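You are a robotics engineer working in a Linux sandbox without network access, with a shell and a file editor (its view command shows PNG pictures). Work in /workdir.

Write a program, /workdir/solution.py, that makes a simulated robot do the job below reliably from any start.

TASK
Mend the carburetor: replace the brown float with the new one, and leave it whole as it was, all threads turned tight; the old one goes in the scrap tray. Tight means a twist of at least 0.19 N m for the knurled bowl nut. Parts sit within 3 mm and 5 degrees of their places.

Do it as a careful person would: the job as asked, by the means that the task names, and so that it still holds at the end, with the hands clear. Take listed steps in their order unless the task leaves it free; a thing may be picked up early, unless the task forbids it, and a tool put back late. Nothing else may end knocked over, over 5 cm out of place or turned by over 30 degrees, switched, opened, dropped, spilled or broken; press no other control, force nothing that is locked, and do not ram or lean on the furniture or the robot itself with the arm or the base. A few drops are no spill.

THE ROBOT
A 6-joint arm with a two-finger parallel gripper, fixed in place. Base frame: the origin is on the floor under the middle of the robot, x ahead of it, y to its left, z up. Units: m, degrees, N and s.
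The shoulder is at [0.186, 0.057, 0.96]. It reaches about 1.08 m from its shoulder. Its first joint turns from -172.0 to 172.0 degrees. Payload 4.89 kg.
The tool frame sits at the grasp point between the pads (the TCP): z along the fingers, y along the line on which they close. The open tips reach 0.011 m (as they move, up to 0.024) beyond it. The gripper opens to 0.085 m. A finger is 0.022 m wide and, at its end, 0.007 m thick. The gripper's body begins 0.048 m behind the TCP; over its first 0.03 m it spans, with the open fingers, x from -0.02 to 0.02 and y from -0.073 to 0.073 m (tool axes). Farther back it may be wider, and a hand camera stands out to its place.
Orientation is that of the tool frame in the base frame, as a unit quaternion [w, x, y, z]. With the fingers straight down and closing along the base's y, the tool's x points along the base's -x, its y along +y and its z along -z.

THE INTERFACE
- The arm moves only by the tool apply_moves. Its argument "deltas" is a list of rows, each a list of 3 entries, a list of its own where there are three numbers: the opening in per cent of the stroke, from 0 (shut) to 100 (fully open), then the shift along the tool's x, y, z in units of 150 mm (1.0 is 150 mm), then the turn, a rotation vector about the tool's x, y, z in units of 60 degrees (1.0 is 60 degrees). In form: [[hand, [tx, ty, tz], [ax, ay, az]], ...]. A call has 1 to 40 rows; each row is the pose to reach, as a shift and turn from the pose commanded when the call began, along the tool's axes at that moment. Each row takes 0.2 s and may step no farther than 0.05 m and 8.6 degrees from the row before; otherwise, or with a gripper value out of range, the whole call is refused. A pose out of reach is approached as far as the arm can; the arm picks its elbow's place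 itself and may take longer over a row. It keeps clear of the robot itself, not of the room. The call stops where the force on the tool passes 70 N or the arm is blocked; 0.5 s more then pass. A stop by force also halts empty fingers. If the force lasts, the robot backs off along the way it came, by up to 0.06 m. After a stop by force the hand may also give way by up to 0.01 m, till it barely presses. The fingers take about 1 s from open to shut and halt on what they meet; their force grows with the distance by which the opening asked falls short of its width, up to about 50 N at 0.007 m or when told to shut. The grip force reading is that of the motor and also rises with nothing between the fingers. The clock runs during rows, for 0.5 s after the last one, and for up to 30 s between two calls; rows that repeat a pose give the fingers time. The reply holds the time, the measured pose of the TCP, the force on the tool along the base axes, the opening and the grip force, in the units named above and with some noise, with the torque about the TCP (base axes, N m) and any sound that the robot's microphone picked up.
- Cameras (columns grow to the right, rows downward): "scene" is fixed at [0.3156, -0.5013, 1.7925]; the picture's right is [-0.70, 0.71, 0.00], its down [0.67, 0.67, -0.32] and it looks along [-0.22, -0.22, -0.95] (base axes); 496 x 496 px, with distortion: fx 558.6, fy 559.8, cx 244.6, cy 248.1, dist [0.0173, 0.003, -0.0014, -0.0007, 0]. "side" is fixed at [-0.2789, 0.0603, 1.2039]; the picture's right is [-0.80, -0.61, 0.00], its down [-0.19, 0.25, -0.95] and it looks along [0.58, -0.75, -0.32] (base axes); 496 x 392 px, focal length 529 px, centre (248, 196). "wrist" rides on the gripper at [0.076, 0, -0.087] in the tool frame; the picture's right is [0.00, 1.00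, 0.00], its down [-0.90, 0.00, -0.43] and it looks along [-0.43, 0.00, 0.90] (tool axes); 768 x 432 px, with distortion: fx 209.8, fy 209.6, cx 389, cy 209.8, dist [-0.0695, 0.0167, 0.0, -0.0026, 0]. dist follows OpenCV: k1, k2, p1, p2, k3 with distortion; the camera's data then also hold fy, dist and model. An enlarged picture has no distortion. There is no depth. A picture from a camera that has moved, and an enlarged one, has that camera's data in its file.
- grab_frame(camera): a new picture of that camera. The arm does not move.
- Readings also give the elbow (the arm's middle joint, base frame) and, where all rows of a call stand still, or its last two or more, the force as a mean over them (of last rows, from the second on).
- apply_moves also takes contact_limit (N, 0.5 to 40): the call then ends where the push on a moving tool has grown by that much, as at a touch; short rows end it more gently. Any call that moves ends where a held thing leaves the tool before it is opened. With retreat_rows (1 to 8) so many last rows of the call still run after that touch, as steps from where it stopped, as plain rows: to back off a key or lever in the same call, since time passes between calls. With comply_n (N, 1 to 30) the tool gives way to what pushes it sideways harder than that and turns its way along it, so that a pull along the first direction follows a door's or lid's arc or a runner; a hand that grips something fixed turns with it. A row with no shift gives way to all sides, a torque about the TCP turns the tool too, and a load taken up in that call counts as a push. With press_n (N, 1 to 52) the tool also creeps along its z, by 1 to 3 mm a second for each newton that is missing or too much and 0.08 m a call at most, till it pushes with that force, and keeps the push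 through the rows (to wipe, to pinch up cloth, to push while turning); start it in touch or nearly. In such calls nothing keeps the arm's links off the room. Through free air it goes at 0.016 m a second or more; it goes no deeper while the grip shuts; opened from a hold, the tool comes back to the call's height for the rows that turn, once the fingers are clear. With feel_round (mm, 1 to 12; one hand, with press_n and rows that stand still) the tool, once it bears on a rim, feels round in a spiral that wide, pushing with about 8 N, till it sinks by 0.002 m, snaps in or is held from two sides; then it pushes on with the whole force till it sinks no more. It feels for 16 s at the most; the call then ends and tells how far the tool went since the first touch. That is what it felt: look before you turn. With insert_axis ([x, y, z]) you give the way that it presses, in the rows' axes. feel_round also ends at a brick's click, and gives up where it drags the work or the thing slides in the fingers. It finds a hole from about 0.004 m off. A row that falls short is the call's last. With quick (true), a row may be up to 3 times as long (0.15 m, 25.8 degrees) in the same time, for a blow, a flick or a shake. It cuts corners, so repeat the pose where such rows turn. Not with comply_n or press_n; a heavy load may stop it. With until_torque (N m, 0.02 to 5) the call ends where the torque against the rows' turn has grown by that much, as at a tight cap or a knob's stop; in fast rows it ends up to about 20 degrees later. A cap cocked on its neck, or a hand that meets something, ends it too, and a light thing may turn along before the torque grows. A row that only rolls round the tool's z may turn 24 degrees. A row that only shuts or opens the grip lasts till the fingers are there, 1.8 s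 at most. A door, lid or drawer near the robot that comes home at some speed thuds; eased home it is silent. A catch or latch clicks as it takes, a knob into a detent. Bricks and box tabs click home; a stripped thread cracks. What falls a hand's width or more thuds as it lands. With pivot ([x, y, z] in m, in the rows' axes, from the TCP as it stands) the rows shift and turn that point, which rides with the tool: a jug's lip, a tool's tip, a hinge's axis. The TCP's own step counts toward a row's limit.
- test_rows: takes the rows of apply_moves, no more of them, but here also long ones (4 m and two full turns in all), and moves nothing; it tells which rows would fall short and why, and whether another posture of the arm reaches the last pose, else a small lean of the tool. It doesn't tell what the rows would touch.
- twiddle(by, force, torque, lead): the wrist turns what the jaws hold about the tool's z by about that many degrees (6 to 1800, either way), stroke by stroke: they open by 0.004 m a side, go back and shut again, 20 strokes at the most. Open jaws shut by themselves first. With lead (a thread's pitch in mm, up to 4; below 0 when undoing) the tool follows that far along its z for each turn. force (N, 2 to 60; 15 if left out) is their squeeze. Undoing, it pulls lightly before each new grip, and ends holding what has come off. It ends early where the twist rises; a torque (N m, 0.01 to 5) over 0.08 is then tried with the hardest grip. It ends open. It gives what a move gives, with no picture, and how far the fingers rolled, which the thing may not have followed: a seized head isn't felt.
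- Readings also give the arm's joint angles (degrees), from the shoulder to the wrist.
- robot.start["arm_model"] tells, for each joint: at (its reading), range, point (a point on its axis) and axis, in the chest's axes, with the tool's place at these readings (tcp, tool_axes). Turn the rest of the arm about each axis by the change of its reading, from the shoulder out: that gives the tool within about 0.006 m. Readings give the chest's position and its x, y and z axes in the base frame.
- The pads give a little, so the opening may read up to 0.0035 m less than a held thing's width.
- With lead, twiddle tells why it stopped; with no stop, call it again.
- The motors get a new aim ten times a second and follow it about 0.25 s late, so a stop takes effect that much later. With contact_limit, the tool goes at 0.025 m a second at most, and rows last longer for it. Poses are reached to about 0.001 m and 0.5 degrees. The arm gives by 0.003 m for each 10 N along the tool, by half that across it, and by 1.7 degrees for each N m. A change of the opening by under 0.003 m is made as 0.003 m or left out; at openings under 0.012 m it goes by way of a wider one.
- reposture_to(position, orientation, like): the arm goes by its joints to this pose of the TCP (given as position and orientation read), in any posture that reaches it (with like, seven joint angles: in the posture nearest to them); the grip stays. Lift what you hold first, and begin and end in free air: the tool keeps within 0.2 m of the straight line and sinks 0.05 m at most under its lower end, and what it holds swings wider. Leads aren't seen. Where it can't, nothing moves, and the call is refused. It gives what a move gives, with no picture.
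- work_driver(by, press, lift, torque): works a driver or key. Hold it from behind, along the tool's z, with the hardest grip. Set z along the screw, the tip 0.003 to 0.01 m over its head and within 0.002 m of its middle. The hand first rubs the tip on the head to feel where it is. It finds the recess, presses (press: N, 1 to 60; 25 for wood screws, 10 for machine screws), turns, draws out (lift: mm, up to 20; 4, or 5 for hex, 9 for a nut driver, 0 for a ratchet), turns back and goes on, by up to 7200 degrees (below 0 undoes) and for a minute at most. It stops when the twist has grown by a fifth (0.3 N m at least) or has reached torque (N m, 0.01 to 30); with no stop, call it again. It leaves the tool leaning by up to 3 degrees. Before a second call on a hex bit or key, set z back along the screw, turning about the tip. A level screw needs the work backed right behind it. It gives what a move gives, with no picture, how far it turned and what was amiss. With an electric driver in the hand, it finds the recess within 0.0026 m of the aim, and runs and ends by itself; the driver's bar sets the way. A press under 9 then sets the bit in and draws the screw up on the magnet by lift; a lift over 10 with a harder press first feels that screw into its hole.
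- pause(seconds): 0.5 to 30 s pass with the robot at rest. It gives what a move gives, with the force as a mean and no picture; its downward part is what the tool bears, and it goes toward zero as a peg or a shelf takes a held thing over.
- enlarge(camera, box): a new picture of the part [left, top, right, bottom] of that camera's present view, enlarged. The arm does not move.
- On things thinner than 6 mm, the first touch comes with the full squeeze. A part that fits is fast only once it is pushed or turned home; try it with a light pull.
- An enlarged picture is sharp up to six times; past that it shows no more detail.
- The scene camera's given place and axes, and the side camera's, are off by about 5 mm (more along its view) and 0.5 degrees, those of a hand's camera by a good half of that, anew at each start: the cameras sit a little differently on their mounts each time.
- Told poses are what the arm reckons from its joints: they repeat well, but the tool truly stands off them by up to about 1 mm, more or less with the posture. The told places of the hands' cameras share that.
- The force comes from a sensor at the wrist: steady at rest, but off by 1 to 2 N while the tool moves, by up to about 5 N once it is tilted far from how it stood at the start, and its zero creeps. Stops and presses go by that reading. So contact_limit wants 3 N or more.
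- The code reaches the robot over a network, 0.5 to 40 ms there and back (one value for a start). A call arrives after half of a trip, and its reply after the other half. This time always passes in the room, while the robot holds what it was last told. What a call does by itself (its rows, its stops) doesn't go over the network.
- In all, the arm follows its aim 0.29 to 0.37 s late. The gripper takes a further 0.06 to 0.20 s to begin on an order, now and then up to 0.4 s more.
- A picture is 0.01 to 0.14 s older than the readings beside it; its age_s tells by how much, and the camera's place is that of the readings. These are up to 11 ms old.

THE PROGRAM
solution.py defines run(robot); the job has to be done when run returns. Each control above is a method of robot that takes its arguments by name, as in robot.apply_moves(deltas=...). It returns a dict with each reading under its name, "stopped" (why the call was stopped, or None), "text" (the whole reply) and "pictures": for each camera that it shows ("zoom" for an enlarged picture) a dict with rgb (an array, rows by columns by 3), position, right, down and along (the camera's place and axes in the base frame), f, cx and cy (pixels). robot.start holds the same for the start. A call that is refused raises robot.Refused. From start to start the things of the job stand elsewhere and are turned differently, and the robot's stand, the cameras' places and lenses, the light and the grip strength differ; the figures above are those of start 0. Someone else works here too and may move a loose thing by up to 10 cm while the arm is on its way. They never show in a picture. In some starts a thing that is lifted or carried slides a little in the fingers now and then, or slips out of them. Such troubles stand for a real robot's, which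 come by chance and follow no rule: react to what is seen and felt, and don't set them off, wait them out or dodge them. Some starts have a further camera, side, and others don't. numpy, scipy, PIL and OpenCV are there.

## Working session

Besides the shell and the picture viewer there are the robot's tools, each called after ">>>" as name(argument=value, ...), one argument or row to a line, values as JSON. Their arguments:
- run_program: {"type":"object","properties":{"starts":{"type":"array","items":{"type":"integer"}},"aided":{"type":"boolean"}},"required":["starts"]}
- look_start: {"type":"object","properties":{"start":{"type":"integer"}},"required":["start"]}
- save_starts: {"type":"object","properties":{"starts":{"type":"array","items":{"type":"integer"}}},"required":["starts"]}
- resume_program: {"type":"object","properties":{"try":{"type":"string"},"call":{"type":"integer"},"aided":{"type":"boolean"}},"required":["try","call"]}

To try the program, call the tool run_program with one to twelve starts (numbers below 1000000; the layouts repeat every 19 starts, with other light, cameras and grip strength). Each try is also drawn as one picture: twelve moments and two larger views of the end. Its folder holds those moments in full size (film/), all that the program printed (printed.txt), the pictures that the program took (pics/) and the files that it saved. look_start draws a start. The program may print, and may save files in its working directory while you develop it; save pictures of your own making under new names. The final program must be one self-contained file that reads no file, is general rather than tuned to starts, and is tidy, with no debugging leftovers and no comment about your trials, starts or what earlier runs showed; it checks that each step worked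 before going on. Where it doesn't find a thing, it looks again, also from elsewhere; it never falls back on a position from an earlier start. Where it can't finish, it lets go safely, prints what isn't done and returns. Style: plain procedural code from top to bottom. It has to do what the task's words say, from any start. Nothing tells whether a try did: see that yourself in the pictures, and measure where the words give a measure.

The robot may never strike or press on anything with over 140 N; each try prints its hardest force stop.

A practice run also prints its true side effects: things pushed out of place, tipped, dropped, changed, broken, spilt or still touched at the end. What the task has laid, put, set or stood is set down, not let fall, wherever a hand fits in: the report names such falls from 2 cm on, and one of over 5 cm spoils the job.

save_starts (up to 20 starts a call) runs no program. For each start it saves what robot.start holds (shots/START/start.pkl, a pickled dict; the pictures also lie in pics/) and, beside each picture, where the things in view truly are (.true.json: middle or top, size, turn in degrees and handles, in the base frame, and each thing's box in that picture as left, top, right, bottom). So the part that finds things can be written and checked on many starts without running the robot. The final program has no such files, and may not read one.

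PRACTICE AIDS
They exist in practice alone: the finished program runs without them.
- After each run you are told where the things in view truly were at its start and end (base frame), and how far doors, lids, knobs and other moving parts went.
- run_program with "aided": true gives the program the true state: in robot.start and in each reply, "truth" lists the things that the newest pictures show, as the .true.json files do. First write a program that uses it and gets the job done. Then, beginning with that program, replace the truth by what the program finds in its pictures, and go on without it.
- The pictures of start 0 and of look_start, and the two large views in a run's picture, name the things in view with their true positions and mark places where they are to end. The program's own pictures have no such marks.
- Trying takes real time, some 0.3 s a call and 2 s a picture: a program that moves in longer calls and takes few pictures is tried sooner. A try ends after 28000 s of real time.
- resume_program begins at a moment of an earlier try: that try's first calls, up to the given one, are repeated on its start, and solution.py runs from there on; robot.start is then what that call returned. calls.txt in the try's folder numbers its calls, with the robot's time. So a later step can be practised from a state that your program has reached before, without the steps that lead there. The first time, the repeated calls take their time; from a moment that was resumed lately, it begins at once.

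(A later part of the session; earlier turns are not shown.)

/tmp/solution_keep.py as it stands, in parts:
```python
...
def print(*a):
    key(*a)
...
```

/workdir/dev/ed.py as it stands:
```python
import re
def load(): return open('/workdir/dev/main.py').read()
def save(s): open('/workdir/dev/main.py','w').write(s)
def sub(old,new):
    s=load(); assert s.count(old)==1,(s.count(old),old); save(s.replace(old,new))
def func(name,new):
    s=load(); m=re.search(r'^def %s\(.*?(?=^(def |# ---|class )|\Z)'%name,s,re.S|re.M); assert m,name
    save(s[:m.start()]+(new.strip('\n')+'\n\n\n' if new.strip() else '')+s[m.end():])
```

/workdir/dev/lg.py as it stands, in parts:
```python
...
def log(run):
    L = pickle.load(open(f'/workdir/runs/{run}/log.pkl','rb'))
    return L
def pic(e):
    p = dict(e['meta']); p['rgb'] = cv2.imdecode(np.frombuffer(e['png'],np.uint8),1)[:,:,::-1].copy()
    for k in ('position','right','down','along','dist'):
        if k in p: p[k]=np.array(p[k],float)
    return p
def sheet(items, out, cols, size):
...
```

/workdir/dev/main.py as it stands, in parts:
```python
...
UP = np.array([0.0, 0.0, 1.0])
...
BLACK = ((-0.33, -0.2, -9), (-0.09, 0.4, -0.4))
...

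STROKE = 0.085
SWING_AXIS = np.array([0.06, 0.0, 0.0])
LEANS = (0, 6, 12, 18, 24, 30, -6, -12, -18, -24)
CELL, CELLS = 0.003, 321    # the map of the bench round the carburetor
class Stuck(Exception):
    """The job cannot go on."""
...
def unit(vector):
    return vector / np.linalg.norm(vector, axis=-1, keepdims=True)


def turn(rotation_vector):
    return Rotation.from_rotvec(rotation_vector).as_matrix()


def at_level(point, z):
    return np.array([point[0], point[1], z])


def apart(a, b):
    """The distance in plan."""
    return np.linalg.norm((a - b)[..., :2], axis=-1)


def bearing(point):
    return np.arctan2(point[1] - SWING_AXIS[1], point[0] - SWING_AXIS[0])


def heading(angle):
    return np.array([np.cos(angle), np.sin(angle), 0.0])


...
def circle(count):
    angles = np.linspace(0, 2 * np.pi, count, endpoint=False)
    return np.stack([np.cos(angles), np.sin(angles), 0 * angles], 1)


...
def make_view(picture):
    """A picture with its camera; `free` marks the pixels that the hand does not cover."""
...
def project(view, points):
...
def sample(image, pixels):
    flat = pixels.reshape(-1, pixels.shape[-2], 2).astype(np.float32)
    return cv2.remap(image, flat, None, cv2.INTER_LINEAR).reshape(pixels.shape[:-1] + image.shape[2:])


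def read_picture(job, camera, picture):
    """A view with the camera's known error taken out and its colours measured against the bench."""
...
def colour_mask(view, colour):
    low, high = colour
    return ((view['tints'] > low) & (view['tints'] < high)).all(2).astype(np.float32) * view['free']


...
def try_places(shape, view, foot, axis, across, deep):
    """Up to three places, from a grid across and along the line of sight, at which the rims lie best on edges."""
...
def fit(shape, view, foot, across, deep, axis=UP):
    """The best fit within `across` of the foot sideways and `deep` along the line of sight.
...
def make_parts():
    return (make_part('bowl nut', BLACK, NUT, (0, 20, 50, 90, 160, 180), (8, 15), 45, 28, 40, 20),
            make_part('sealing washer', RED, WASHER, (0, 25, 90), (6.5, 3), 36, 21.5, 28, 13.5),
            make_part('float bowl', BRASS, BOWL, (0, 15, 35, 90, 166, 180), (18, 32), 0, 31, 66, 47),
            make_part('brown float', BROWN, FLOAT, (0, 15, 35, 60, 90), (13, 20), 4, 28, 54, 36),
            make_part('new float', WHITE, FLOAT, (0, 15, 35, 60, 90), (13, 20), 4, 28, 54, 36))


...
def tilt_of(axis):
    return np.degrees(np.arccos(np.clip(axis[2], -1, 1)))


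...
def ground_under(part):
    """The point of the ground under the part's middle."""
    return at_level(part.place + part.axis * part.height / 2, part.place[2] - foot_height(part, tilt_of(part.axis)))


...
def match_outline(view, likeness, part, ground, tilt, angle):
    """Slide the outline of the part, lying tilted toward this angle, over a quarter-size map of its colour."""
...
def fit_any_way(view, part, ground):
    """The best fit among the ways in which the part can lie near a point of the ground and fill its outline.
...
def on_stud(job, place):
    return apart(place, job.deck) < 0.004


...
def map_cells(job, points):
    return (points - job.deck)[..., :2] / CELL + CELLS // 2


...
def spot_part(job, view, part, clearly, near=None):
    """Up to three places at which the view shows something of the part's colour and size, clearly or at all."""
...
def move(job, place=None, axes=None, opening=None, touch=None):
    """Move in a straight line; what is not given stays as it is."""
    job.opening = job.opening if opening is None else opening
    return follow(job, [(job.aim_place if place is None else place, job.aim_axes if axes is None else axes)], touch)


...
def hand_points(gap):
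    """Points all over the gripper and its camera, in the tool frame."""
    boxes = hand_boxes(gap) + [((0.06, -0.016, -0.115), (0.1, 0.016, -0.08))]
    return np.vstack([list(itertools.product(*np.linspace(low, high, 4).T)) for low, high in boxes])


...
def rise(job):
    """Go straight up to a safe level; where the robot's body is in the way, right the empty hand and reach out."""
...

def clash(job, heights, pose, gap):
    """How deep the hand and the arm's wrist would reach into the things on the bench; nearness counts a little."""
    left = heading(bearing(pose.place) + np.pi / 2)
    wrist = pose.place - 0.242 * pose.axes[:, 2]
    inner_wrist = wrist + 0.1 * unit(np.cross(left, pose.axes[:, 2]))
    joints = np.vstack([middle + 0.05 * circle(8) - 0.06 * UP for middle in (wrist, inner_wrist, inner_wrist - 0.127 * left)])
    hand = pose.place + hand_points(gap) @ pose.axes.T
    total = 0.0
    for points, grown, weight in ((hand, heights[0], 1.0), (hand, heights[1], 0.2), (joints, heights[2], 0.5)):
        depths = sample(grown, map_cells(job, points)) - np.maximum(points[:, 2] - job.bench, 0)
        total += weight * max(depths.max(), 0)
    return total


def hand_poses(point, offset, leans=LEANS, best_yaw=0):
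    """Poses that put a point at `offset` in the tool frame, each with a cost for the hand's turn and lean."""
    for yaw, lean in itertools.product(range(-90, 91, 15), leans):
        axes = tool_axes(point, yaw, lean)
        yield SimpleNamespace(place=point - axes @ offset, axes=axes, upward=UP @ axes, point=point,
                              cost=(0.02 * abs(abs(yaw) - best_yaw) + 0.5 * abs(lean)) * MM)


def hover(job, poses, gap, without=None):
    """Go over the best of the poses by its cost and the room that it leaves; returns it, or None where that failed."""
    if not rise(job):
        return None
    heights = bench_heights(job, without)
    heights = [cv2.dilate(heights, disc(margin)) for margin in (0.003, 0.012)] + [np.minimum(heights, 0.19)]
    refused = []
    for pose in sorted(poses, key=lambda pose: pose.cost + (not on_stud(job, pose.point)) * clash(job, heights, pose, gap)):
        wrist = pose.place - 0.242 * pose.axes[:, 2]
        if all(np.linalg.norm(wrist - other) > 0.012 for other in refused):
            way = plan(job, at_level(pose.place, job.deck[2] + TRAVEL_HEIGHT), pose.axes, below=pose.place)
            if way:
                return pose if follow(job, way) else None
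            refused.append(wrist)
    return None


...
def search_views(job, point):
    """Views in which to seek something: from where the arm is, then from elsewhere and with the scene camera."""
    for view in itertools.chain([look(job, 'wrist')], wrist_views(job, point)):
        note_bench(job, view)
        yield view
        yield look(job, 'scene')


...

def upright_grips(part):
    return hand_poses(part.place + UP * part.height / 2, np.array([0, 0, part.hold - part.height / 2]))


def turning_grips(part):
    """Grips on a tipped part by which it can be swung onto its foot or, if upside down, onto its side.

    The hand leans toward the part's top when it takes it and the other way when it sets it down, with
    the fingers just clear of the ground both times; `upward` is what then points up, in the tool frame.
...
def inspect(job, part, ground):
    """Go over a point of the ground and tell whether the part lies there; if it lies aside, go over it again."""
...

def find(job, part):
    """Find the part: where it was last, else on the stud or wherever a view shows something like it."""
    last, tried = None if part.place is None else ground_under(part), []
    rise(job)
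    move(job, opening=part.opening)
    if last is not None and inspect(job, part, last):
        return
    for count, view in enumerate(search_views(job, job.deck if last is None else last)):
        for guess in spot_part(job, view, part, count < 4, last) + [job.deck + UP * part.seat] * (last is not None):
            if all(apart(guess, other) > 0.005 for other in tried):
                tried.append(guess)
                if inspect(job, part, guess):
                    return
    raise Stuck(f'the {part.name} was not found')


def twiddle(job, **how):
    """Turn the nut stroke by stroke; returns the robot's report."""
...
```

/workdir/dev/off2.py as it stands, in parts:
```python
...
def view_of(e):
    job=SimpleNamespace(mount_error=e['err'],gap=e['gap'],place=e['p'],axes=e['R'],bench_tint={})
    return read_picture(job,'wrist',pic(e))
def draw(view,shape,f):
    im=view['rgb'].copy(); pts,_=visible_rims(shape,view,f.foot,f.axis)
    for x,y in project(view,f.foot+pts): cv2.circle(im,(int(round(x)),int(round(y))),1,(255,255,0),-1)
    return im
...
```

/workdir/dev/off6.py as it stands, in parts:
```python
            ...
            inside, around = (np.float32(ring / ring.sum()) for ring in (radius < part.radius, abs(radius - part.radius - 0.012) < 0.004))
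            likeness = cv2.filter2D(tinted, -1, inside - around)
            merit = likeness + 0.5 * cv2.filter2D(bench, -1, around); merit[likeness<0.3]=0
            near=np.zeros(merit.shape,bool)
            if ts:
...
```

```bash
cd /workdir && grep -n -E "KEY" runs/022_start17/out.txt | cut -c1-200 | tail -8; python - <<'E'
import sys; sys.path.insert(0,'dev')
from lg import *
from main import *
L=log('022_start17')
items=[]
for i,e in enumerate(L):
    if i>30 and 'dist' in e['meta'] and e['cam']=='wrist':
        t=[t for t in e['truth'] if 'red seal' in t['name']]
        if t:
            v=make_view(pic(e)); px=project(v,np.array(t[0]['centre'])).astype(int)
            im=cv2.copyMakeBorder(v['rgb'],40,40,40,40,0)[px[1]:px[1]+80,px[0]:px[0]+80]
            if im.shape[:2]==(80,80): items.append((im,f"{i} {e['tag'][:12]}"))
print(t)
sheet(items[:18],'/tmp/m1.png',6,240)
E
```

```text
117:[59 266.4]       KEY dropped bowl nut row 4 from [-119.4, -0.5, 1.9] to [-91.3, -1.2, -61.4] tilt 0 fresh True
118:[59 266.4]     KEY no hover
146:[69 275.7] KEY recovered bowl nut in 41 calls
186:[83 289.5]       KEY apply_moves heard: thud
187:[83 289.5]       KEY The sealing washer slipped out of the fingers.
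191:[86 292.1]       KEY dropped sealing washer row 2 from [-72.8, 53.0, 31.9] to [-155.3, 94.8, -60.4] tilt 90 fresh True
192:[86 292.1]     KEY no hover
408:[208 388.3] KEY Stopped: the sealing washer was not found. Not done: open the carburetor, scrap the brown float, fit the new float, close the carburetor, tighten the bowl nut.
[{'name': 'red sealing washer', 'centre': [0.72, -0.025, 0.748], 'size': [0.018, 0.018, 0.003], 'yaw': 164.0, 'tilt': 90, 'foot_top_z': [0.737, 0.76]}]
```

View /tmp/m1.png

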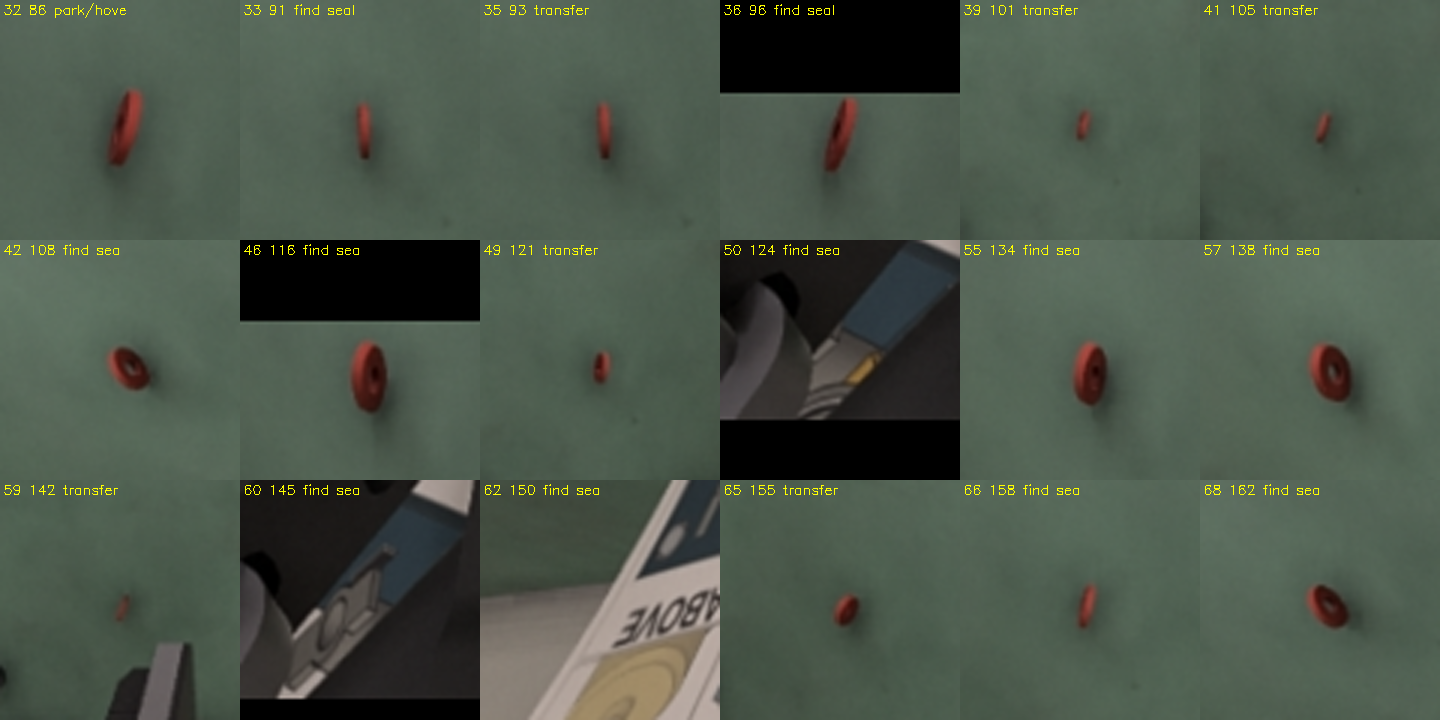

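```bash
cd /workdir && python - <<'E'
import sys; sys.path.insert(0,'dev')
from ed import *
sub('''    likeness = cv2.filter2D(tinted, -1, inside - around)
    merit = likeness + 0.5 * cv2.filter2D(bench, -1, around)
''','''    likeness, alone = np.maximum(cv2.filter2D(tinted, -1, inside - around), 0), cv2.filter2D(bench, -1, around)
    likeness = np.where(alone > 0.95, np.sqrt(likeness), likeness)
    merit = likeness + 0.5 * alone
''')
func('upright_grips','''
def upright_grips(part):
    """Grips from above; a part that is narrower than the fingers may also be taken off their middle."""
    for aside in (0, -0.007, 0.007) if part.radius < 0.011 else (0,):
        for pose in hand_poses(part.place + UP * part.height / 2, np.array([aside, 0, part.hold - part.height / 2])):
            pose.cost += 0.3 * abs(aside)
            yield pose
''')
func('clash','''
def clash(job, heights, pose, gap):
    """How far the hand and the arm's wrist would reach into the things on the bench; nearness counts a little."""
    if on_stud(job, pose.point):
        return 0.0
    left = heading(bearing(pose.place) + np.pi / 2)
    wrist = pose.place - WRIST_LENGTH * pose.axes[:, 2]
    inner = wrist + 0.1 * unit(np.cross(left, pose.axes[:, 2]))
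    joints = np.vstack([middle + 0.05 * circle(8) - 0.06 * UP for middle in (wrist, inner, inner - 0.127 * left)])
    hand = pose.place + hand_points(gap) @ pose.axes.T
    total = 0.0
    for points, grown, weight in ((hand, heights[0], 1.0), (hand, heights[1], 0.2), (joints, heights[2], 0.5)):
        depths = np.maximum(sample(grown, map_cells(job, points)) - np.maximum(points[:, 2] - job.bench, 0), 0)
        total += weight * (depths.max() + 2 * depths.mean() * (points is hand))
    return total
''')
sub('''    for pose in sorted(poses, key=lambda pose: pose.cost + (not on_stud(job, pose.point)) * clash(job, heights, pose, gap)):
        wrist = pose.place - 0.242 * pose.axes[:, 2]
''','''    for pose in sorted(poses, key=lambda pose: pose.cost + clash(job, heights, pose, gap)):
        wrist = pose.place - WRIST_LENGTH * pose.axes[:, 2]
''')
sub('''STROKE = 0.085
''','''STROKE = 0.085
WRIST_LENGTH = 0.242        # from the TCP back to the arm's wrist
''')
func('find','''
def find(job, part):
    """Find the part: where it was last, else wherever a view shows something like it, or on the carburetor."""
    last, tried = None if part.place is None else ground_under(part), []
    on_top = [job.deck + UP * part.seat, *(job.deck + UP * 0.8 * part.seat + 0.018 * circle(4))] * (last is not None)
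    rise(job)
    move(job, opening=part.opening)
    if last is not None and inspect(job, part, last):
        return
    for count, view in enumerate(search_views(job, job.deck if last is None else last)):
        for guess in spot_part(job, view, part, count < 4, last) + on_top[:1 if count < 3 else None]:
            if all(apart(guess, other) > 0.005 for other in tried):
                tried.append(guess)
                if inspect(job, part, guess):
                    return
    raise Stuck(f'the {part.name} was not found')
''')
E
cat dev/off6.py; cat dev/h2.py | head -70
```

```text
import sys, glob; sys.path.insert(0,'/workdir/dev')
from lg import log, pic
import main
from main import *
parts=make_parts()
NAMES={'bowl nut':'knurled bowl nut','sealing washer':'red sealing washer'}
res={p.name:([],[]) for p in parts}
for run in sys.argv[1:]:
    L=log(run)
    deck=None
    for e in L:
        for t in e['truth'] or []:
            if t['name']=='knurled bowl nut' and deck is None: deck=at_level(t['centre'],0.808)
    for i,e in enumerate(L):
        if 'dist' not in e['meta'] or i<12 or i%2 or not e['truth']: continue
        job=SimpleNamespace(mount_error=e['err'],gap=e['gap'],place=e['p'],axes=e['R'],bench_tint={},deck=deck,bench=0.7405)
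        view=read_picture(job,e['cam'],pic(e))
        for part in parts:
            ts=[t for t in e['truth'] if t['name']==NAMES.get(part.name,part.name)]
            points = map_points(job, 0.7 * part.height)
            tinted, bench = (sample(colour_mask(view, colour), project(view, points)) for colour in (part.colour, BENCH))
            radius = np.hypot(*np.mgrid[-16:17, -16:17]) * CELL
            inside, around = (np.float32(ring / ring.sum()) for ring in (radius < part.radius, abs(radius - part.radius - 0.012) < 0.004))
            likeness = cv2.filter2D(tinted, -1, inside - around)
            merit = likeness + 0.5 * cv2.filter2D(bench, -1, around); merit[likeness<0.3]=0
            near=np.zeros(merit.shape,bool)
            if ts:
                c=np.array(ts[0]['centre']); near=apart(points,c)<0.04+(c[2]>0.78)*0.06
                if c[2]<0.78 and apart(c,e['p'])<0.15: res[part.name][0].append(merit[near].max() if near.any() else 0)
            if ts: 
                m=merit*~near; res[part.name][1].append(m.max())
for n,(a,b) in res.items():
    print(n,'true',len(a),np.percentile(a,[2,10,25,50,90]).round(2),'false',len(b),np.percentile(b,[10,50,75,90,98]).round(2))


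# ================================================================ practice harness: tip parts and recover them
def tip(job, part, rng):
    find(job, part)
    pose = hover(job, hand_poses(part.place + UP * (part.height / 2 + 0.003), np.array([0, 0, part.hold - part.height / 2]), [30]), part.opening, without=part)
    if not pose: return
    lower(job, pose.place)
    move(job, opening=part.squeeze)
    move(job, job.aim_place + UP * 0.04)
    spot = next(parking_places(job))
    travel(job, at_level(spot, job.deck[2] + TRAVEL_HEIGHT), tool_axes(spot, rng.choice([-80, 80, -50, 50]), rng.uniform(-62, -40)))
    lower(job, at_level(spot, job.bench + 0.02 + part.radius + rng.uniform(0.0, 0.025)))
    move(job, opening=part.opening)
    job.robot.pause(seconds=3)
    part.place, part.axis = at_level(spot, job.bench), UP
    rise(job)
    move(job, axes=tool_axes(spot))
    look(job, 'scene'); look(job, 'wrist')
    t = TRUE[NAMES.get(part.name, part.name)]
    key('dropped', part.name, t['centre'], t['tilt'])
def _run(robot):
    job = begin(robot)
    nut, washer, bowl, old_float, new_float = make_parts()
    job.nut = nut
    rng = np.random.default_rng(int(abs(job.place[0]) * 1e4))
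    first = survey(job)
    job.tray = spot_tray(job, first)
    new_float.place = next(iter(spot_part(job, first, new_float, True)), None)
    for part in (nut, washer, bowl, old_float):
        part.place = job.deck + UP * (NUT_HOME if part is nut else part.seat)
    for part in (nut, washer, bowl):
        transfer(job, part, park, is_parked)
    for part in (nut, bowl, new_float, nut):
        tip(job, part, rng)
        n = CTX['n']
        try:
            transfer(job, part, park, is_parked)
        except Stuck as e:
            key('STUCK', e)
        t = TRUE[NAMES.get(part.name, part.name)]
        key('after', CTX['n'] - n, 'calls', part.name, t['centre'], t['tilt'])
```

```bash
cd /workdir && python - <<'E'
import sys; sys.path.insert(0,'dev')
from lg import *
from main import *
from off2 import view_of, draw
nut,washer,bowl,old,new=make_parts()
L=log('022_start17'); deck=np.array([0.875,-0.12,0.808]); c=np.array([0.72,-0.025,0.748])
for i in (35,39,41,49,59,65,77,87):
    e=L[i]
    job=SimpleNamespace(mount_error=e['err'],gap=e['gap'],place=e['p'],axes=e['R'],bench_tint={},deck=deck,bench=0.7405,bare=np.ones((CELLS,CELLS),np.uint8),tray=None)
    v=read_picture(job,e['cam'],pic(e))
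    print(i,e['cam'],[[round(float(apart(g,c))*1000) for g in spot_part(job,v,washer,cl,np.array([0.8,-0.07,0.74]))] for cl in (True,False)])
L=log('022_start14'); items=[]
for i in (137,140):
    e=L[i]; v=view_of(e); t=[t for t in e['truth'] if 'knurled' in t['name']][0]
    deck=np.array([-0.02,-0.8755,0.808])
    for g in [deck+UP*nut.seat, *(deck+UP*0.8*nut.seat+0.018*circle(4))]:
        f=fit_any_way(v,nut,g); print(i,e['tag'],((g-deck)*1000).round(),'q %.2f tilt %.0f'%(f.quality,tilt_of(f.axis)),((f.foot+f.axis*.0075-t['centre'])*1000).round(1),t['tilt'])
    items.append((v['rgb'],str(i)))
sheet(items,'/tmp/m1.png',2,640)
E
python dev/off4.py nut 022_start15 | tail -12
```

```text
35 wrist [[], [2, 163, 252]]
39 wrist [[], [165, 321, 251]]
41 wrist [[], [246, 165, 189]]
49 wrist [[], [3, 165, 254]]
59 wrist [[], [165, 254, 287]]
65 wrist [[5], [5, 161, 238]]
77 wrist [[4], [4, 163, 226]]
87 wrist [[], [5, 165, 251]]
137 431 find bowl nut/inspect bowl nut [ 0.  0. 45.] q 0.28 tilt 0 [  5.2 -15.1   6.5] 8
137 431 find bowl nut/inspect bowl nut [18.  0. 36.] q 0.31 tilt 180 [0.8 1.5 8.8] 8
137 431 find bowl nut/inspect bowl nut [ 0. 18. 36.] q 0.72 tilt 0 [0.7 0.6 1.3] 8
137 431 find bowl nut/inspect bowl nut [-18.   0.  36.] q 0.80 tilt 4 [0.9 1.1 2.4] 8
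137 431 find bowl nut/inspect bowl nut [ -0. -18.  36.] q 0.69 tilt 0 [0.7 0.9 1.4] 8
140 436 find bowl nut/inspect bowl nut [ 0.  0. 45.] q 0.27 tilt 0 [-2.9 -5.5 19.1] 8
140 436 find bowl nut/inspect bowl nut [18.  0. 36.] q 0.36 tilt 180 [0.9 1.5 8.9] 8
140 436 find bowl nut/inspect bowl nut [ 0. 18. 36.] q 0.77 tilt 0 [0.7 0.8 1.6] 8
140 436 find bowl nut/inspect bowl nut [-18.   0.  36.] q 0.80 tilt 4 [0.9 1.  2.4] 8
140 436 find bowl nut/inspect bowl nut [ -0. -18.  36.] q 0.70 tilt 0 [0.6 0.3 1. ] 8
XX 022_start15 249 bowl nut z 0.752 156 -> 0 q 0.55 True [  3.3   0.1 -14.6] | next 91 q 0.50  2.5s
XX 022_start15 251 bowl nut z 0.752 156 -> 0 q 0.54 False [  1.5   0.5 -12.9] | next 91 q 0.53  2.3s
XX 022_start15 258 bowl nut z 0.752 156 -> 0 q 0.49 True [  2.3   1.6 -12.4] | next 90 q 0.54  2.3s
XX 022_start15 260 bowl nut z 0.752 156 -> 0 q 0.55 True [-2.5  0.4 -0.6] | next 92 q 0.57  2.4s
XX 022_start15 263 bowl nut z 0.752 156 -> 0 q 0.58 True [-0.5  0.6 -5.7] | next 87 q 0.54  2.5s
XX 022_start15 266 bowl nut z 0.752 156 -> 0 q 0.53 True [  2.5   1.7 -13.8] | next 87 q 0.60  2.0s
XX 022_start15 273 bowl nut z 0.752 156 -> 0 q 0.47 True [-2.9  0.2  1.6] | next 91 q 0.49  2.3s
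XX 022_start15 275 bowl nut z 0.752 156 -> 0 q 0.53 True [-2.4  0.5 -0.9] | next 89 q 0.54  2.1s
XX 022_start15 278 bowl nut z 0.752 156 -> 0 q 0.51 True [-3.   0.4  1.3] | next 92 q 0.55  2.2s
XX 022_start15 280 bowl nut z 0.752 156 -> 0 q 0.50 True [-2.3  0.5 -1.2] | next 91 q 0.49  1.9s
XX 022_start15 283 bowl nut z 0.752 156 -> 0 q 0.52 True [  2.7   0.4 -13.8] | next 88 q 0.55  1.8s
XX 022_start15 286 bowl nut z 0.752 156 -> 0 q 0.58 True [-0.9  0.3 -4.7] | next 93 q 0.45  2.0s
```

```bash
cd /workdir && python - <<'E'
import sys; sys.path.insert(0,'dev')
from lg import *
import main
from main import *
from off2 import view_of, draw
nut,washer,bowl,old,new=make_parts()
L=log('022_start15'); items=[]
FITS=[]; _fit=main.fit
def spy(shape,view,foot,a,d,axis=UP):
    r=_fit(shape,view,foot,a,d,axis); FITS.append((axis,r)); return r
main.fit=spy
for i in (249,260,273):
    e=L[i]; v=view_of(e); t=[t for t in e['truth'] if 'knurled' in t['name']][0]; c=np.array(t['centre'])
    FITS.clear(); f=fit_any_way(v,nut,at_level(c,0.7405))
    print(i,t['yaw'],[(round(tilt_of(a)),round(tilt_of(r.axis)),round(float(r.quality),2)) for a,r in FITS])
    best=None
    for a in range(0,360,20):
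        ax=turn(np.radians(157)*heading(np.radians(a)))@UP
        g=_fit(nut.shape,v,c-ax*0.0075,0.003,0.004,ax)
        if best is None or g.quality>best.quality: best=g
    print('  best',round(tilt_of(best.axis)),best.quality,((best.foot+best.axis*.0075-c)*1000).round(1))
    items+= [(v['rgb'],str(i)),(draw(v,nut.shape,best),'best')]
sheet(items,'/tmp/m1.png',2,640)
E
```

```text
249 6.0 [(0, 0, 0.57), (90, 91, 0.51), (90, 84, 0.53), (90, 91, 0.53), (90, 92, 0.38), (90, 89, 0.5), (90, 89, 0.39), (90, 90, 0.52)]
  best 158 0.8251508 [-0.   0.5  0.4]
260 6.0 [(0, 0, 0.55), (90, 87, 0.55), (90, 88, 0.47), (90, 86, 0.48), (90, 91, 0.41), (90, 89, 0.57), (90, 89, 0.45), (90, 89, 0.43)]
  best 156 0.91449064 [-0.4  0.6  1.9]
273 6.0 [(0, 0, 0.51), (90, 92, 0.38), (90, 90, 0.49), (90, 90, 0.36), (90, 88, 0.4), (90, 83, 0.42), (90, 88, 0.47), (90, 90, 0.37)]
  best 157 0.8462999 [0.1 0.4 1. ]
```

View /tmp/m1.png

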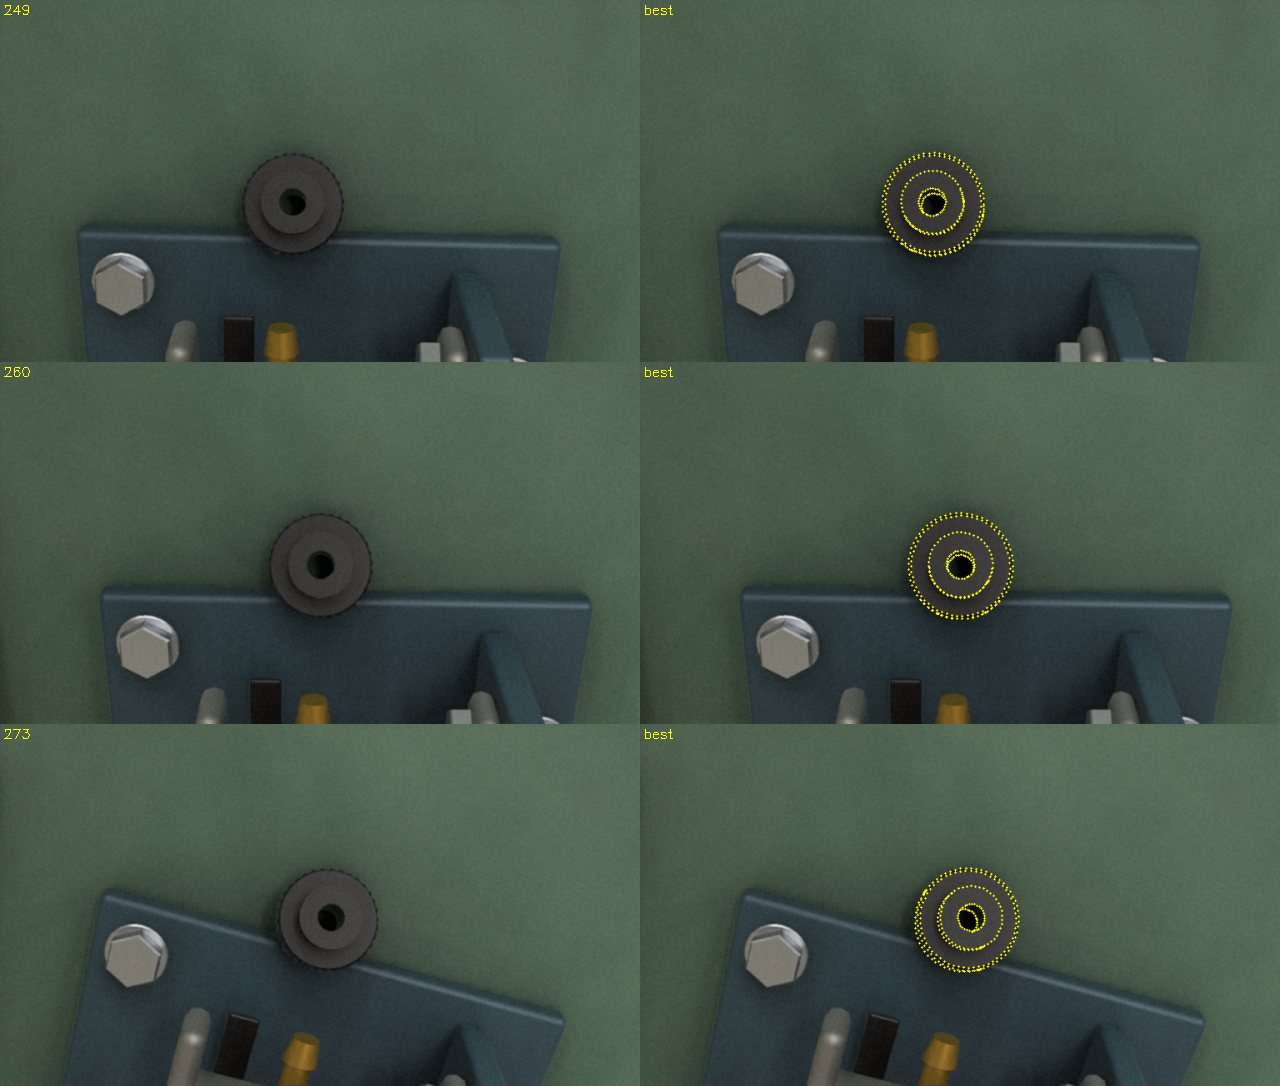

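```bash
cd /workdir && cat dev/off7.py; cp dev/main.py /tmp/main_before.py; (time python dev/off4.py '' 021_start0 021_start2 021_start4 022_start1 022_start15 022_start13 022_start9 > /tmp/o4_before.txt) 2>&1 | grep real; grep -c . /tmp/o4_before.txt; grep XX /tmp/o4_before.txt | cut -c1-150
```

```text
import sys, glob; sys.path.insert(0,'/workdir/dev')
from lg import log, pic
import main
from main import *
from off2 import view_of
parts=make_parts()
NAMES={'bowl nut':'knurled bowl nut','sealing washer':'red sealing washer'}
for run in sys.argv[1:]:
    for i,e in enumerate(log(run)):
        if 'dist' in e['meta'] or e['cam']!='wrist' or '/inspect' not in e['tag']: continue
        part=[p for p in parts if e['tag'].endswith(p.name)][0]
        ts=[t for t in e['truth'] or [] if t['name']==NAMES.get(part.name,part.name)]
        v=view_of(e); r=ray(v,v['rgb'].shape[1::-1]/np.array(2))
        there=ts and (abs(project(v,np.array(ts[0]['centre']))-[384,216])<[200,150]).all()
        if there: continue
        g=v['origin']+r*(0.7405+part.height/2-v['origin'][2])/r[2]; g[2]=0.7405
        f=fit_any_way(v,part,g); middle=f.foot+f.axis*part.height/2
        halo = middle + circle(48) @ v['axes'] * (np.hypot(part.radius, part.height / 2) + 0.004)
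        if f.quality>0.35: print(run,i,part.name,'q %.2f tilt %.0f'%(f.quality,tilt_of(f.axis)),'colour',has_colour(v,part,f.foot,f.axis),'halo %.2f'%sample(colour_mask(v, part.colour), project(v, halo)).mean(), ts and project(v,np.array(ts[0]['centre'])).round())
real	5m29.706s
223
XX 022_start15 29 bowl nut z 0.752 156 -> 0 q 0.49 True [  2.2   1.7 -12.4] | next 92 q 0.47  2.1s
XX 022_start15 63 float bowl z 0.841 32 -> 16 q 0.48 True [-2.6  1.6  2.7] | next 180 q 0.23  8.8s
XX 022_start15 160 bowl nut z 0.752 156 -> 0 q 0.56 True [-0.5  0.4 -5.9] | next 91 q 0.54  2.1s
XX 022_start15 162 bowl nut z 0.752 156 -> 0 q 0.55 True [-0.3  0.5 -4.8] | next 88 q 0.54  2.2s
XX 022_start15 164 bowl nut z 0.752 156 -> 0 q 0.55 False [  1.6   0.6 -13.3] | next 86 q 0.50  2.4s
XX 022_start15 167 bowl nut z 0.752 156 -> 0 q 0.51 True [  2.7   0.4 -14. ] | next 85 q 0.50  2.6s
XX 022_start15 169 bowl nut z 0.752 156 -> 0 q 0.58 False [ 0.6  0.5 -9.8] | next 87 q 0.56  2.2s
XX 022_start15 176 bowl nut z 0.752 156 -> 0 q 0.41 True [-0.8  1.  -5.1] | next 90 q 0.50  2.3s
XX 022_start15 178 bowl nut z 0.752 156 -> 0 q 0.53 True [-2.6  0.5 -0.5] | next 92 q 0.55  2.2s
XX 022_start15 181 bowl nut z 0.752 156 -> 0 q 0.55 True [-0.6  0.5 -5.4] | next 94 q 0.53  2.5s
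XX 022_start15 184 bowl nut z 0.752 156 -> 87 q 0.60 False [38.7 41.9 13.5] | next 85 q 0.47  2.0s
XX 022_start15 191 bowl nut z 0.752 156 -> 0 q 0.53 False [  1.5   0.8 -13.6] | next 92 q 0.50  2.5s
XX 022_start15 195 bowl nut z 0.752 156 -> 0 q 0.48 False [4.4 3.4 7.9] | next 160 q 0.22  2.2s
XX 022_start15 215 bowl nut z 0.752 156 -> 90 q 0.53 True [ 39.3 -13.4  17.5] | next 94 q 0.47  2.2s
XX 022_start15 249 bowl nut z 0.752 156 -> 0 q 0.55 True [  3.3   0.1 -14.6] | next 91 q 0.50  2.4s
XX 022_start15 251 bowl nut z 0.752 156 -> 0 q 0.54 False [  1.5   0.5 -12.9] | next 91 q 0.53  2.2s
XX 022_start15 258 bowl nut z 0.752 156 -> 0 q 0.49 True [  2.3   1.6 -12.4] | next 90 q 0.54  2.0s
XX 022_start15 260 bowl nut z 0.752 156 -> 0 q 0.55 True [-2.5  0.4 -0.6] | next 92 q 0.57  2.0s
XX 022_start15 263 bowl nut z 0.752 156 -> 0 q 0.58 True [-0.5  0.6 -5.7] | next 87 q 0.54  2.1s
XX 022_start15 266 bowl nut z 0.752 156 -> 0 q 0.53 True [  2.5   1.7 -13.8] | next 87 q 0.60  1.4s
XX 022_start15 273 bowl nut z 0.752 156 -> 0 q 0.47 True [-2.9  0.2  1.6] | next 91 q 0.49  2.0s
XX 022_start15 275 bowl nut z 0.752 156 -> 0 q 0.53 True [-2.4  0.5 -0.9] | next 89 q 0.54  1.9s
XX 022_start15 278 bowl nut z 0.752 156 -> 0 q 0.51 True [-3.   0.4  1.3] | next 92 q 0.55  2.1s
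XX 022_start15 280 bowl nut z 0.752 156 -> 0 q 0.50 True [-2.3  0.5 -1.2] | next 91 q 0.49  2.3s
XX 022_start15 283 bowl nut z 0.752 156 -> 0 q 0.52 True [  2.7   0.4 -13.8] | next 88 q 0.55  2.1s
XX 022_start15 286 bowl nut z 0.752 156 -> 0 q 0.58 True [-0.9  0.3 -4.7] | next 93 q 0.45  2.1s
```

```bash
cd /workdir && python - <<'E'
import sys; sys.path.insert(0,'dev')
from ed import *
func('fit_any_way','''
def likely_ways(view, likeness, part, ground, tilt):
    """A few different ways of lying at this tilt in which the part fills its outline and its rims meet edges."""
    step = 3 / max(np.sin(np.radians(tilt)), 0.001)
    ways = [match_outline(view, likeness, part, ground, tilt, angle) for angle in np.arange(0, 360, step)]
    least = 0.6 * max(way.merit for way in ways)
    starts = [start for way in ways if way.merit > least
              for start in itertools.islice(try_places(part.shape, view, way.foot, way.axis, 0.003, 0), 1)]
    chosen = []
    for start in sorted(starts, key=lambda start: -start.merit):
        if all(start.axis @ other.axis < 0.995 for other in chosen):
            chosen.append(start)
    return chosen[:5 if tilt == 90 else 2]


def fit_any_way(view, part, ground):
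    """The best fit among the ways in which the part can lie near a point of the ground.

    Lying flat is favoured, and most so upside down, where more of the rims are faint.
    """
    likeness = 2 * colour_mask(view, part.colour) - view['free']
    likeness = cv2.resize(likeness, None, fx=0.25, fy=0.25, interpolation=cv2.INTER_AREA)
    fits = [fit(part.shape, view, ground, 0.008, 0.012)]
    for tilt in part.tilts:
        if tilt % 180 == 0 or fits[0].quality < 0.7:
            fits += [fit(part.shape, view, way.foot, 0.003, 0.012, way.axis)
                     for way in likely_ways(view, likeness, part, ground, tilt)]
    return max(fits, key=lambda found: found.quality + {0: 0.1, 180: 0.2}.get(tilt_of(found.axis), 0))
''')
E
(python dev/off4.py '' 021_start0 021_start2 021_start4 022_start1 022_start13 022_start9 > /tmp/o4_a.txt &  python dev/off4.py '' 022_start15 022_start12 022_start6 > /tmp/o4_b.txt; wait); cat /tmp/o4_a.txt /tmp/o4_b.txt > /tmp/o4_after.txt; grep -c . /tmp/o4_after.txt; grep XX /tmp/o4_after.txt | cut -c1-150; awk '{print $NF}' /tmp/o4_after.txt | sort -n | tail -3
```

```text
269
XX 022_start1 140 sealing washer z 0.741 0 -> 94 q 0.99 True [-35.   -9.7  12.2] | next 86 q 0.98  1.3s
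XX 022_start15 29 bowl nut z 0.752 156 -> 0 q 0.49 True [  2.2   1.7 -12.4] | next 92 q 0.47  2.0s
XX 022_start15 160 bowl nut z 0.752 156 -> 0 q 0.56 True [-0.5  0.4 -5.9] | next 91 q 0.54  2.5s
XX 022_start15 162 bowl nut z 0.752 156 -> 0 q 0.55 True [-0.3  0.5 -4.8] | next 88 q 0.54  2.5s
XX 022_start15 164 bowl nut z 0.752 156 -> 0 q 0.55 False [  1.6   0.6 -13.3] | next 86 q 0.50  2.5s
XX 022_start15 167 bowl nut z 0.752 156 -> 0 q 0.51 True [  2.7   0.4 -14. ] | next 85 q 0.50  2.6s
XX 022_start15 169 bowl nut z 0.752 156 -> 0 q 0.58 False [ 0.6  0.5 -9.8] | next 88 q 0.52  3.0s
XX 022_start15 176 bowl nut z 0.752 156 -> 0 q 0.41 True [-0.8  1.  -5.1] | next 90 q 0.50  1.8s
XX 022_start15 178 bowl nut z 0.752 156 -> 0 q 0.53 True [-2.6  0.5 -0.5] | next 91 q 0.54  2.7s
XX 022_start15 181 bowl nut z 0.752 156 -> 0 q 0.55 True [-0.6  0.5 -5.4] | next 50 q 0.61  2.7s
XX 022_start15 184 bowl nut z 0.752 156 -> 87 q 0.60 False [38.7 41.9 13.5] | next 85 q 0.47  2.0s
XX 022_start15 191 bowl nut z 0.752 156 -> 0 q 0.53 False [  1.5   0.8 -13.6] | next 50 q 0.53  3.1s
XX 022_start15 195 bowl nut z 0.752 156 -> 0 q 0.48 False [4.4 3.4 7.9] | next 91 q 0.17  1.5s
XX 022_start15 215 bowl nut z 0.752 156 -> 90 q 0.53 True [ 39.3 -13.4  17.5] | next 52 q 0.51  2.6s
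XX 022_start15 249 bowl nut z 0.752 156 -> 0 q 0.55 True [  3.3   0.1 -14.6] | next 91 q 0.50  2.6s
XX 022_start15 251 bowl nut z 0.752 156 -> 0 q 0.54 False [  1.5   0.5 -12.9] | next 91 q 0.53  2.3s
XX 022_start15 258 bowl nut z 0.752 156 -> 0 q 0.49 True [  2.3   1.6 -12.4] | next 90 q 0.54  2.1s
XX 022_start15 260 bowl nut z 0.752 156 -> 0 q 0.55 True [-2.5  0.4 -0.6] | next 92 q 0.57  2.8s
XX 022_start15 263 bowl nut z 0.752 156 -> 0 q 0.58 True [-0.5  0.6 -5.7] | next 87 q 0.54  2.5s
XX 022_start15 266 bowl nut z 0.752 156 -> 0 q 0.53 True [  2.5   1.7 -13.8] | next 87 q 0.60  1.7s
XX 022_start15 273 bowl nut z 0.752 156 -> 0 q 0.47 True [-2.9  0.2  1.6] | next 91 q 0.49  1.6s
XX 022_start15 275 bowl nut z 0.752 156 -> 0 q 0.53 True [-2.4  0.5 -0.9] | next 89 q 0.54  2.7s
XX 022_start15 278 bowl nut z 0.752 156 -> 0 q 0.51 True [-3.   0.4  1.3] | next 92 q 0.55  2.4s
XX 022_start15 280 bowl nut z 0.752 156 -> 0 q 0.50 True [-2.3  0.5 -1.2] | next 91 q 0.49  2.6s
XX 022_start15 283 bowl nut z 0.752 156 -> 0 q 0.52 True [  2.7   0.4 -13.8] | next 94 q 0.48  2.0s
XX 022_start15 286 bowl nut z 0.752 156 -> 0 q 0.58 True [-0.9  0.3 -4.7] | next 162 q 0.52  2.8s
7.6s
7.6s
9.0s
```

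```bash
cd /workdir && python - <<'E'
import sys; sys.path.insert(0,'dev')
from lg import *
from main import *
from off2 import view_of
nut,washer,bowl,old,new=make_parts()
import glob
for run in ['022_start15','022_start13','022_start9','021_start0','021_start2','022_start1','022_start3','021_start4','021_start5','021_start7','021_start11']:
    L=log(run); seen=set()
    for i,e in enumerate(L):
        if 'dist' in e['meta'] or not e['tag'].endswith('inspect bowl nut'): continue
        ts=[t for t in e['truth'] if 'knurled' in t['name']]
        if not ts: continue
        t=ts[0]; c=np.array(t['centre']); k=(t['tilt']//10,c[2]>0.8)
        v=view_of(e); px=project(v,c)
        if k in seen or not (150<px[0]<620 and 80<px[1]<350): continue
        seen.add(k)
        pts=project(v,c+np.vstack([circle(24)@v['axes']*r for r in (0.005,0.007,0.009)]))
        T=sample(v['tints'],pts)
        print(run,i,t['tilt'],c[2],'mask %.2f'%sample(colour_mask(v,BLACK),pts).mean(),np.percentile(T,10,0).round(2),np.percentile(T,90,0).round(2))
E
```

```text
022_start15 13 0 0.854 mask 0.96 [-0.23  0.03 -0.75] [-0.16  0.15 -0.59]
022_start15 29 156 0.752 mask 0.25 [-0.21  0.03 -0.55] [-0.18  0.07 -0.2 ]
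022_start13 13 0 0.854 mask 0.97 [-0.21  0.03 -0.93] [-0.17  0.1  -0.6 ]
022_start13 24 0 0.747 mask 0.94 [-0.21  0.07 -0.85] [-0.17  0.1  -0.69]
022_start13 155 90 0.753 mask 0.62 [-0.2   0.02 -1.07] [-0.04  0.08 -0.24]
022_start9 13 0 0.854 mask 0.95 [-0.24  0.03 -0.8 ] [-0.15  0.14 -0.58]
022_start9 22 0 0.747 mask 0.94 [-0.22  0.   -0.87] [-0.14  0.13 -0.72]
021_start0 13 0 0.854 mask 0.94 [-0.21  0.04 -1.  ] [-0.15  0.16 -0.51]
021_start0 21 0 0.747 mask 0.85 [-0.2   0.03 -0.9 ] [-0.06  0.11 -0.72]
021_start2 15 0 0.854 mask 0.98 [-0.21  0.03 -0.72] [-0.18  0.09 -0.54]
021_start2 27 180 0.747 mask 0.99 [-0.21  0.04 -0.98] [-0.18  0.09 -0.68]
021_start2 32 90 0.753 mask 0.80 [-0.21  0.01 -0.99] [-0.04  0.1  -0.37]
021_start2 47 0 0.747 mask 0.98 [-0.2   0.06 -0.75] [-0.18  0.1  -0.66]
022_start1 15 0 0.854 mask 1.00 [-0.22  0.04 -0.7 ] [-0.17  0.12 -0.55]
022_start1 24 0 0.747 mask 0.99 [-0.22  0.07 -0.83] [-0.18  0.11 -0.74]
022_start3 15 0 0.854 mask 0.96 [-0.22  0.03 -0.77] [-0.17  0.11 -0.47]
022_start3 26 0 0.747 mask 0.95 [-0.22  0.05 -0.82] [-0.17  0.1  -0.71]
021_start4 13 0 0.854 mask 0.93 [-0.21  0.04 -0.69] [-0.17  0.12 -0.46]
021_start5 13 0 0.854 mask 0.96 [-0.23  0.03 -0.74] [-0.16  0.13 -0.57]
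021_start5 22 0 0.747 mask 0.88 [-0.21  0.04 -0.86] [-0.09  0.12 -0.72]
021_start7 13 0 0.854 mask 0.99 [-0.22  0.02 -0.68] [-0.17  0.09 -0.52]
021_start7 22 0 0.747 mask 0.95 [-0.21  0.03 -0.82] [-0.16  0.09 -0.7 ]
021_start7 112 90 0.753 mask 0.72 [-0.2  -0.01 -0.88] [-0.04  0.1  -0.47]
021_start11 13 0 0.854 mask 0.95 [-0.23  0.03 -0.78] [-0.14  0.12 -0.57]
021_start11 22 0 0.747 mask 0.96 [-0.22  0.03 -0.85] [-0.13  0.12 -0.7 ]
```

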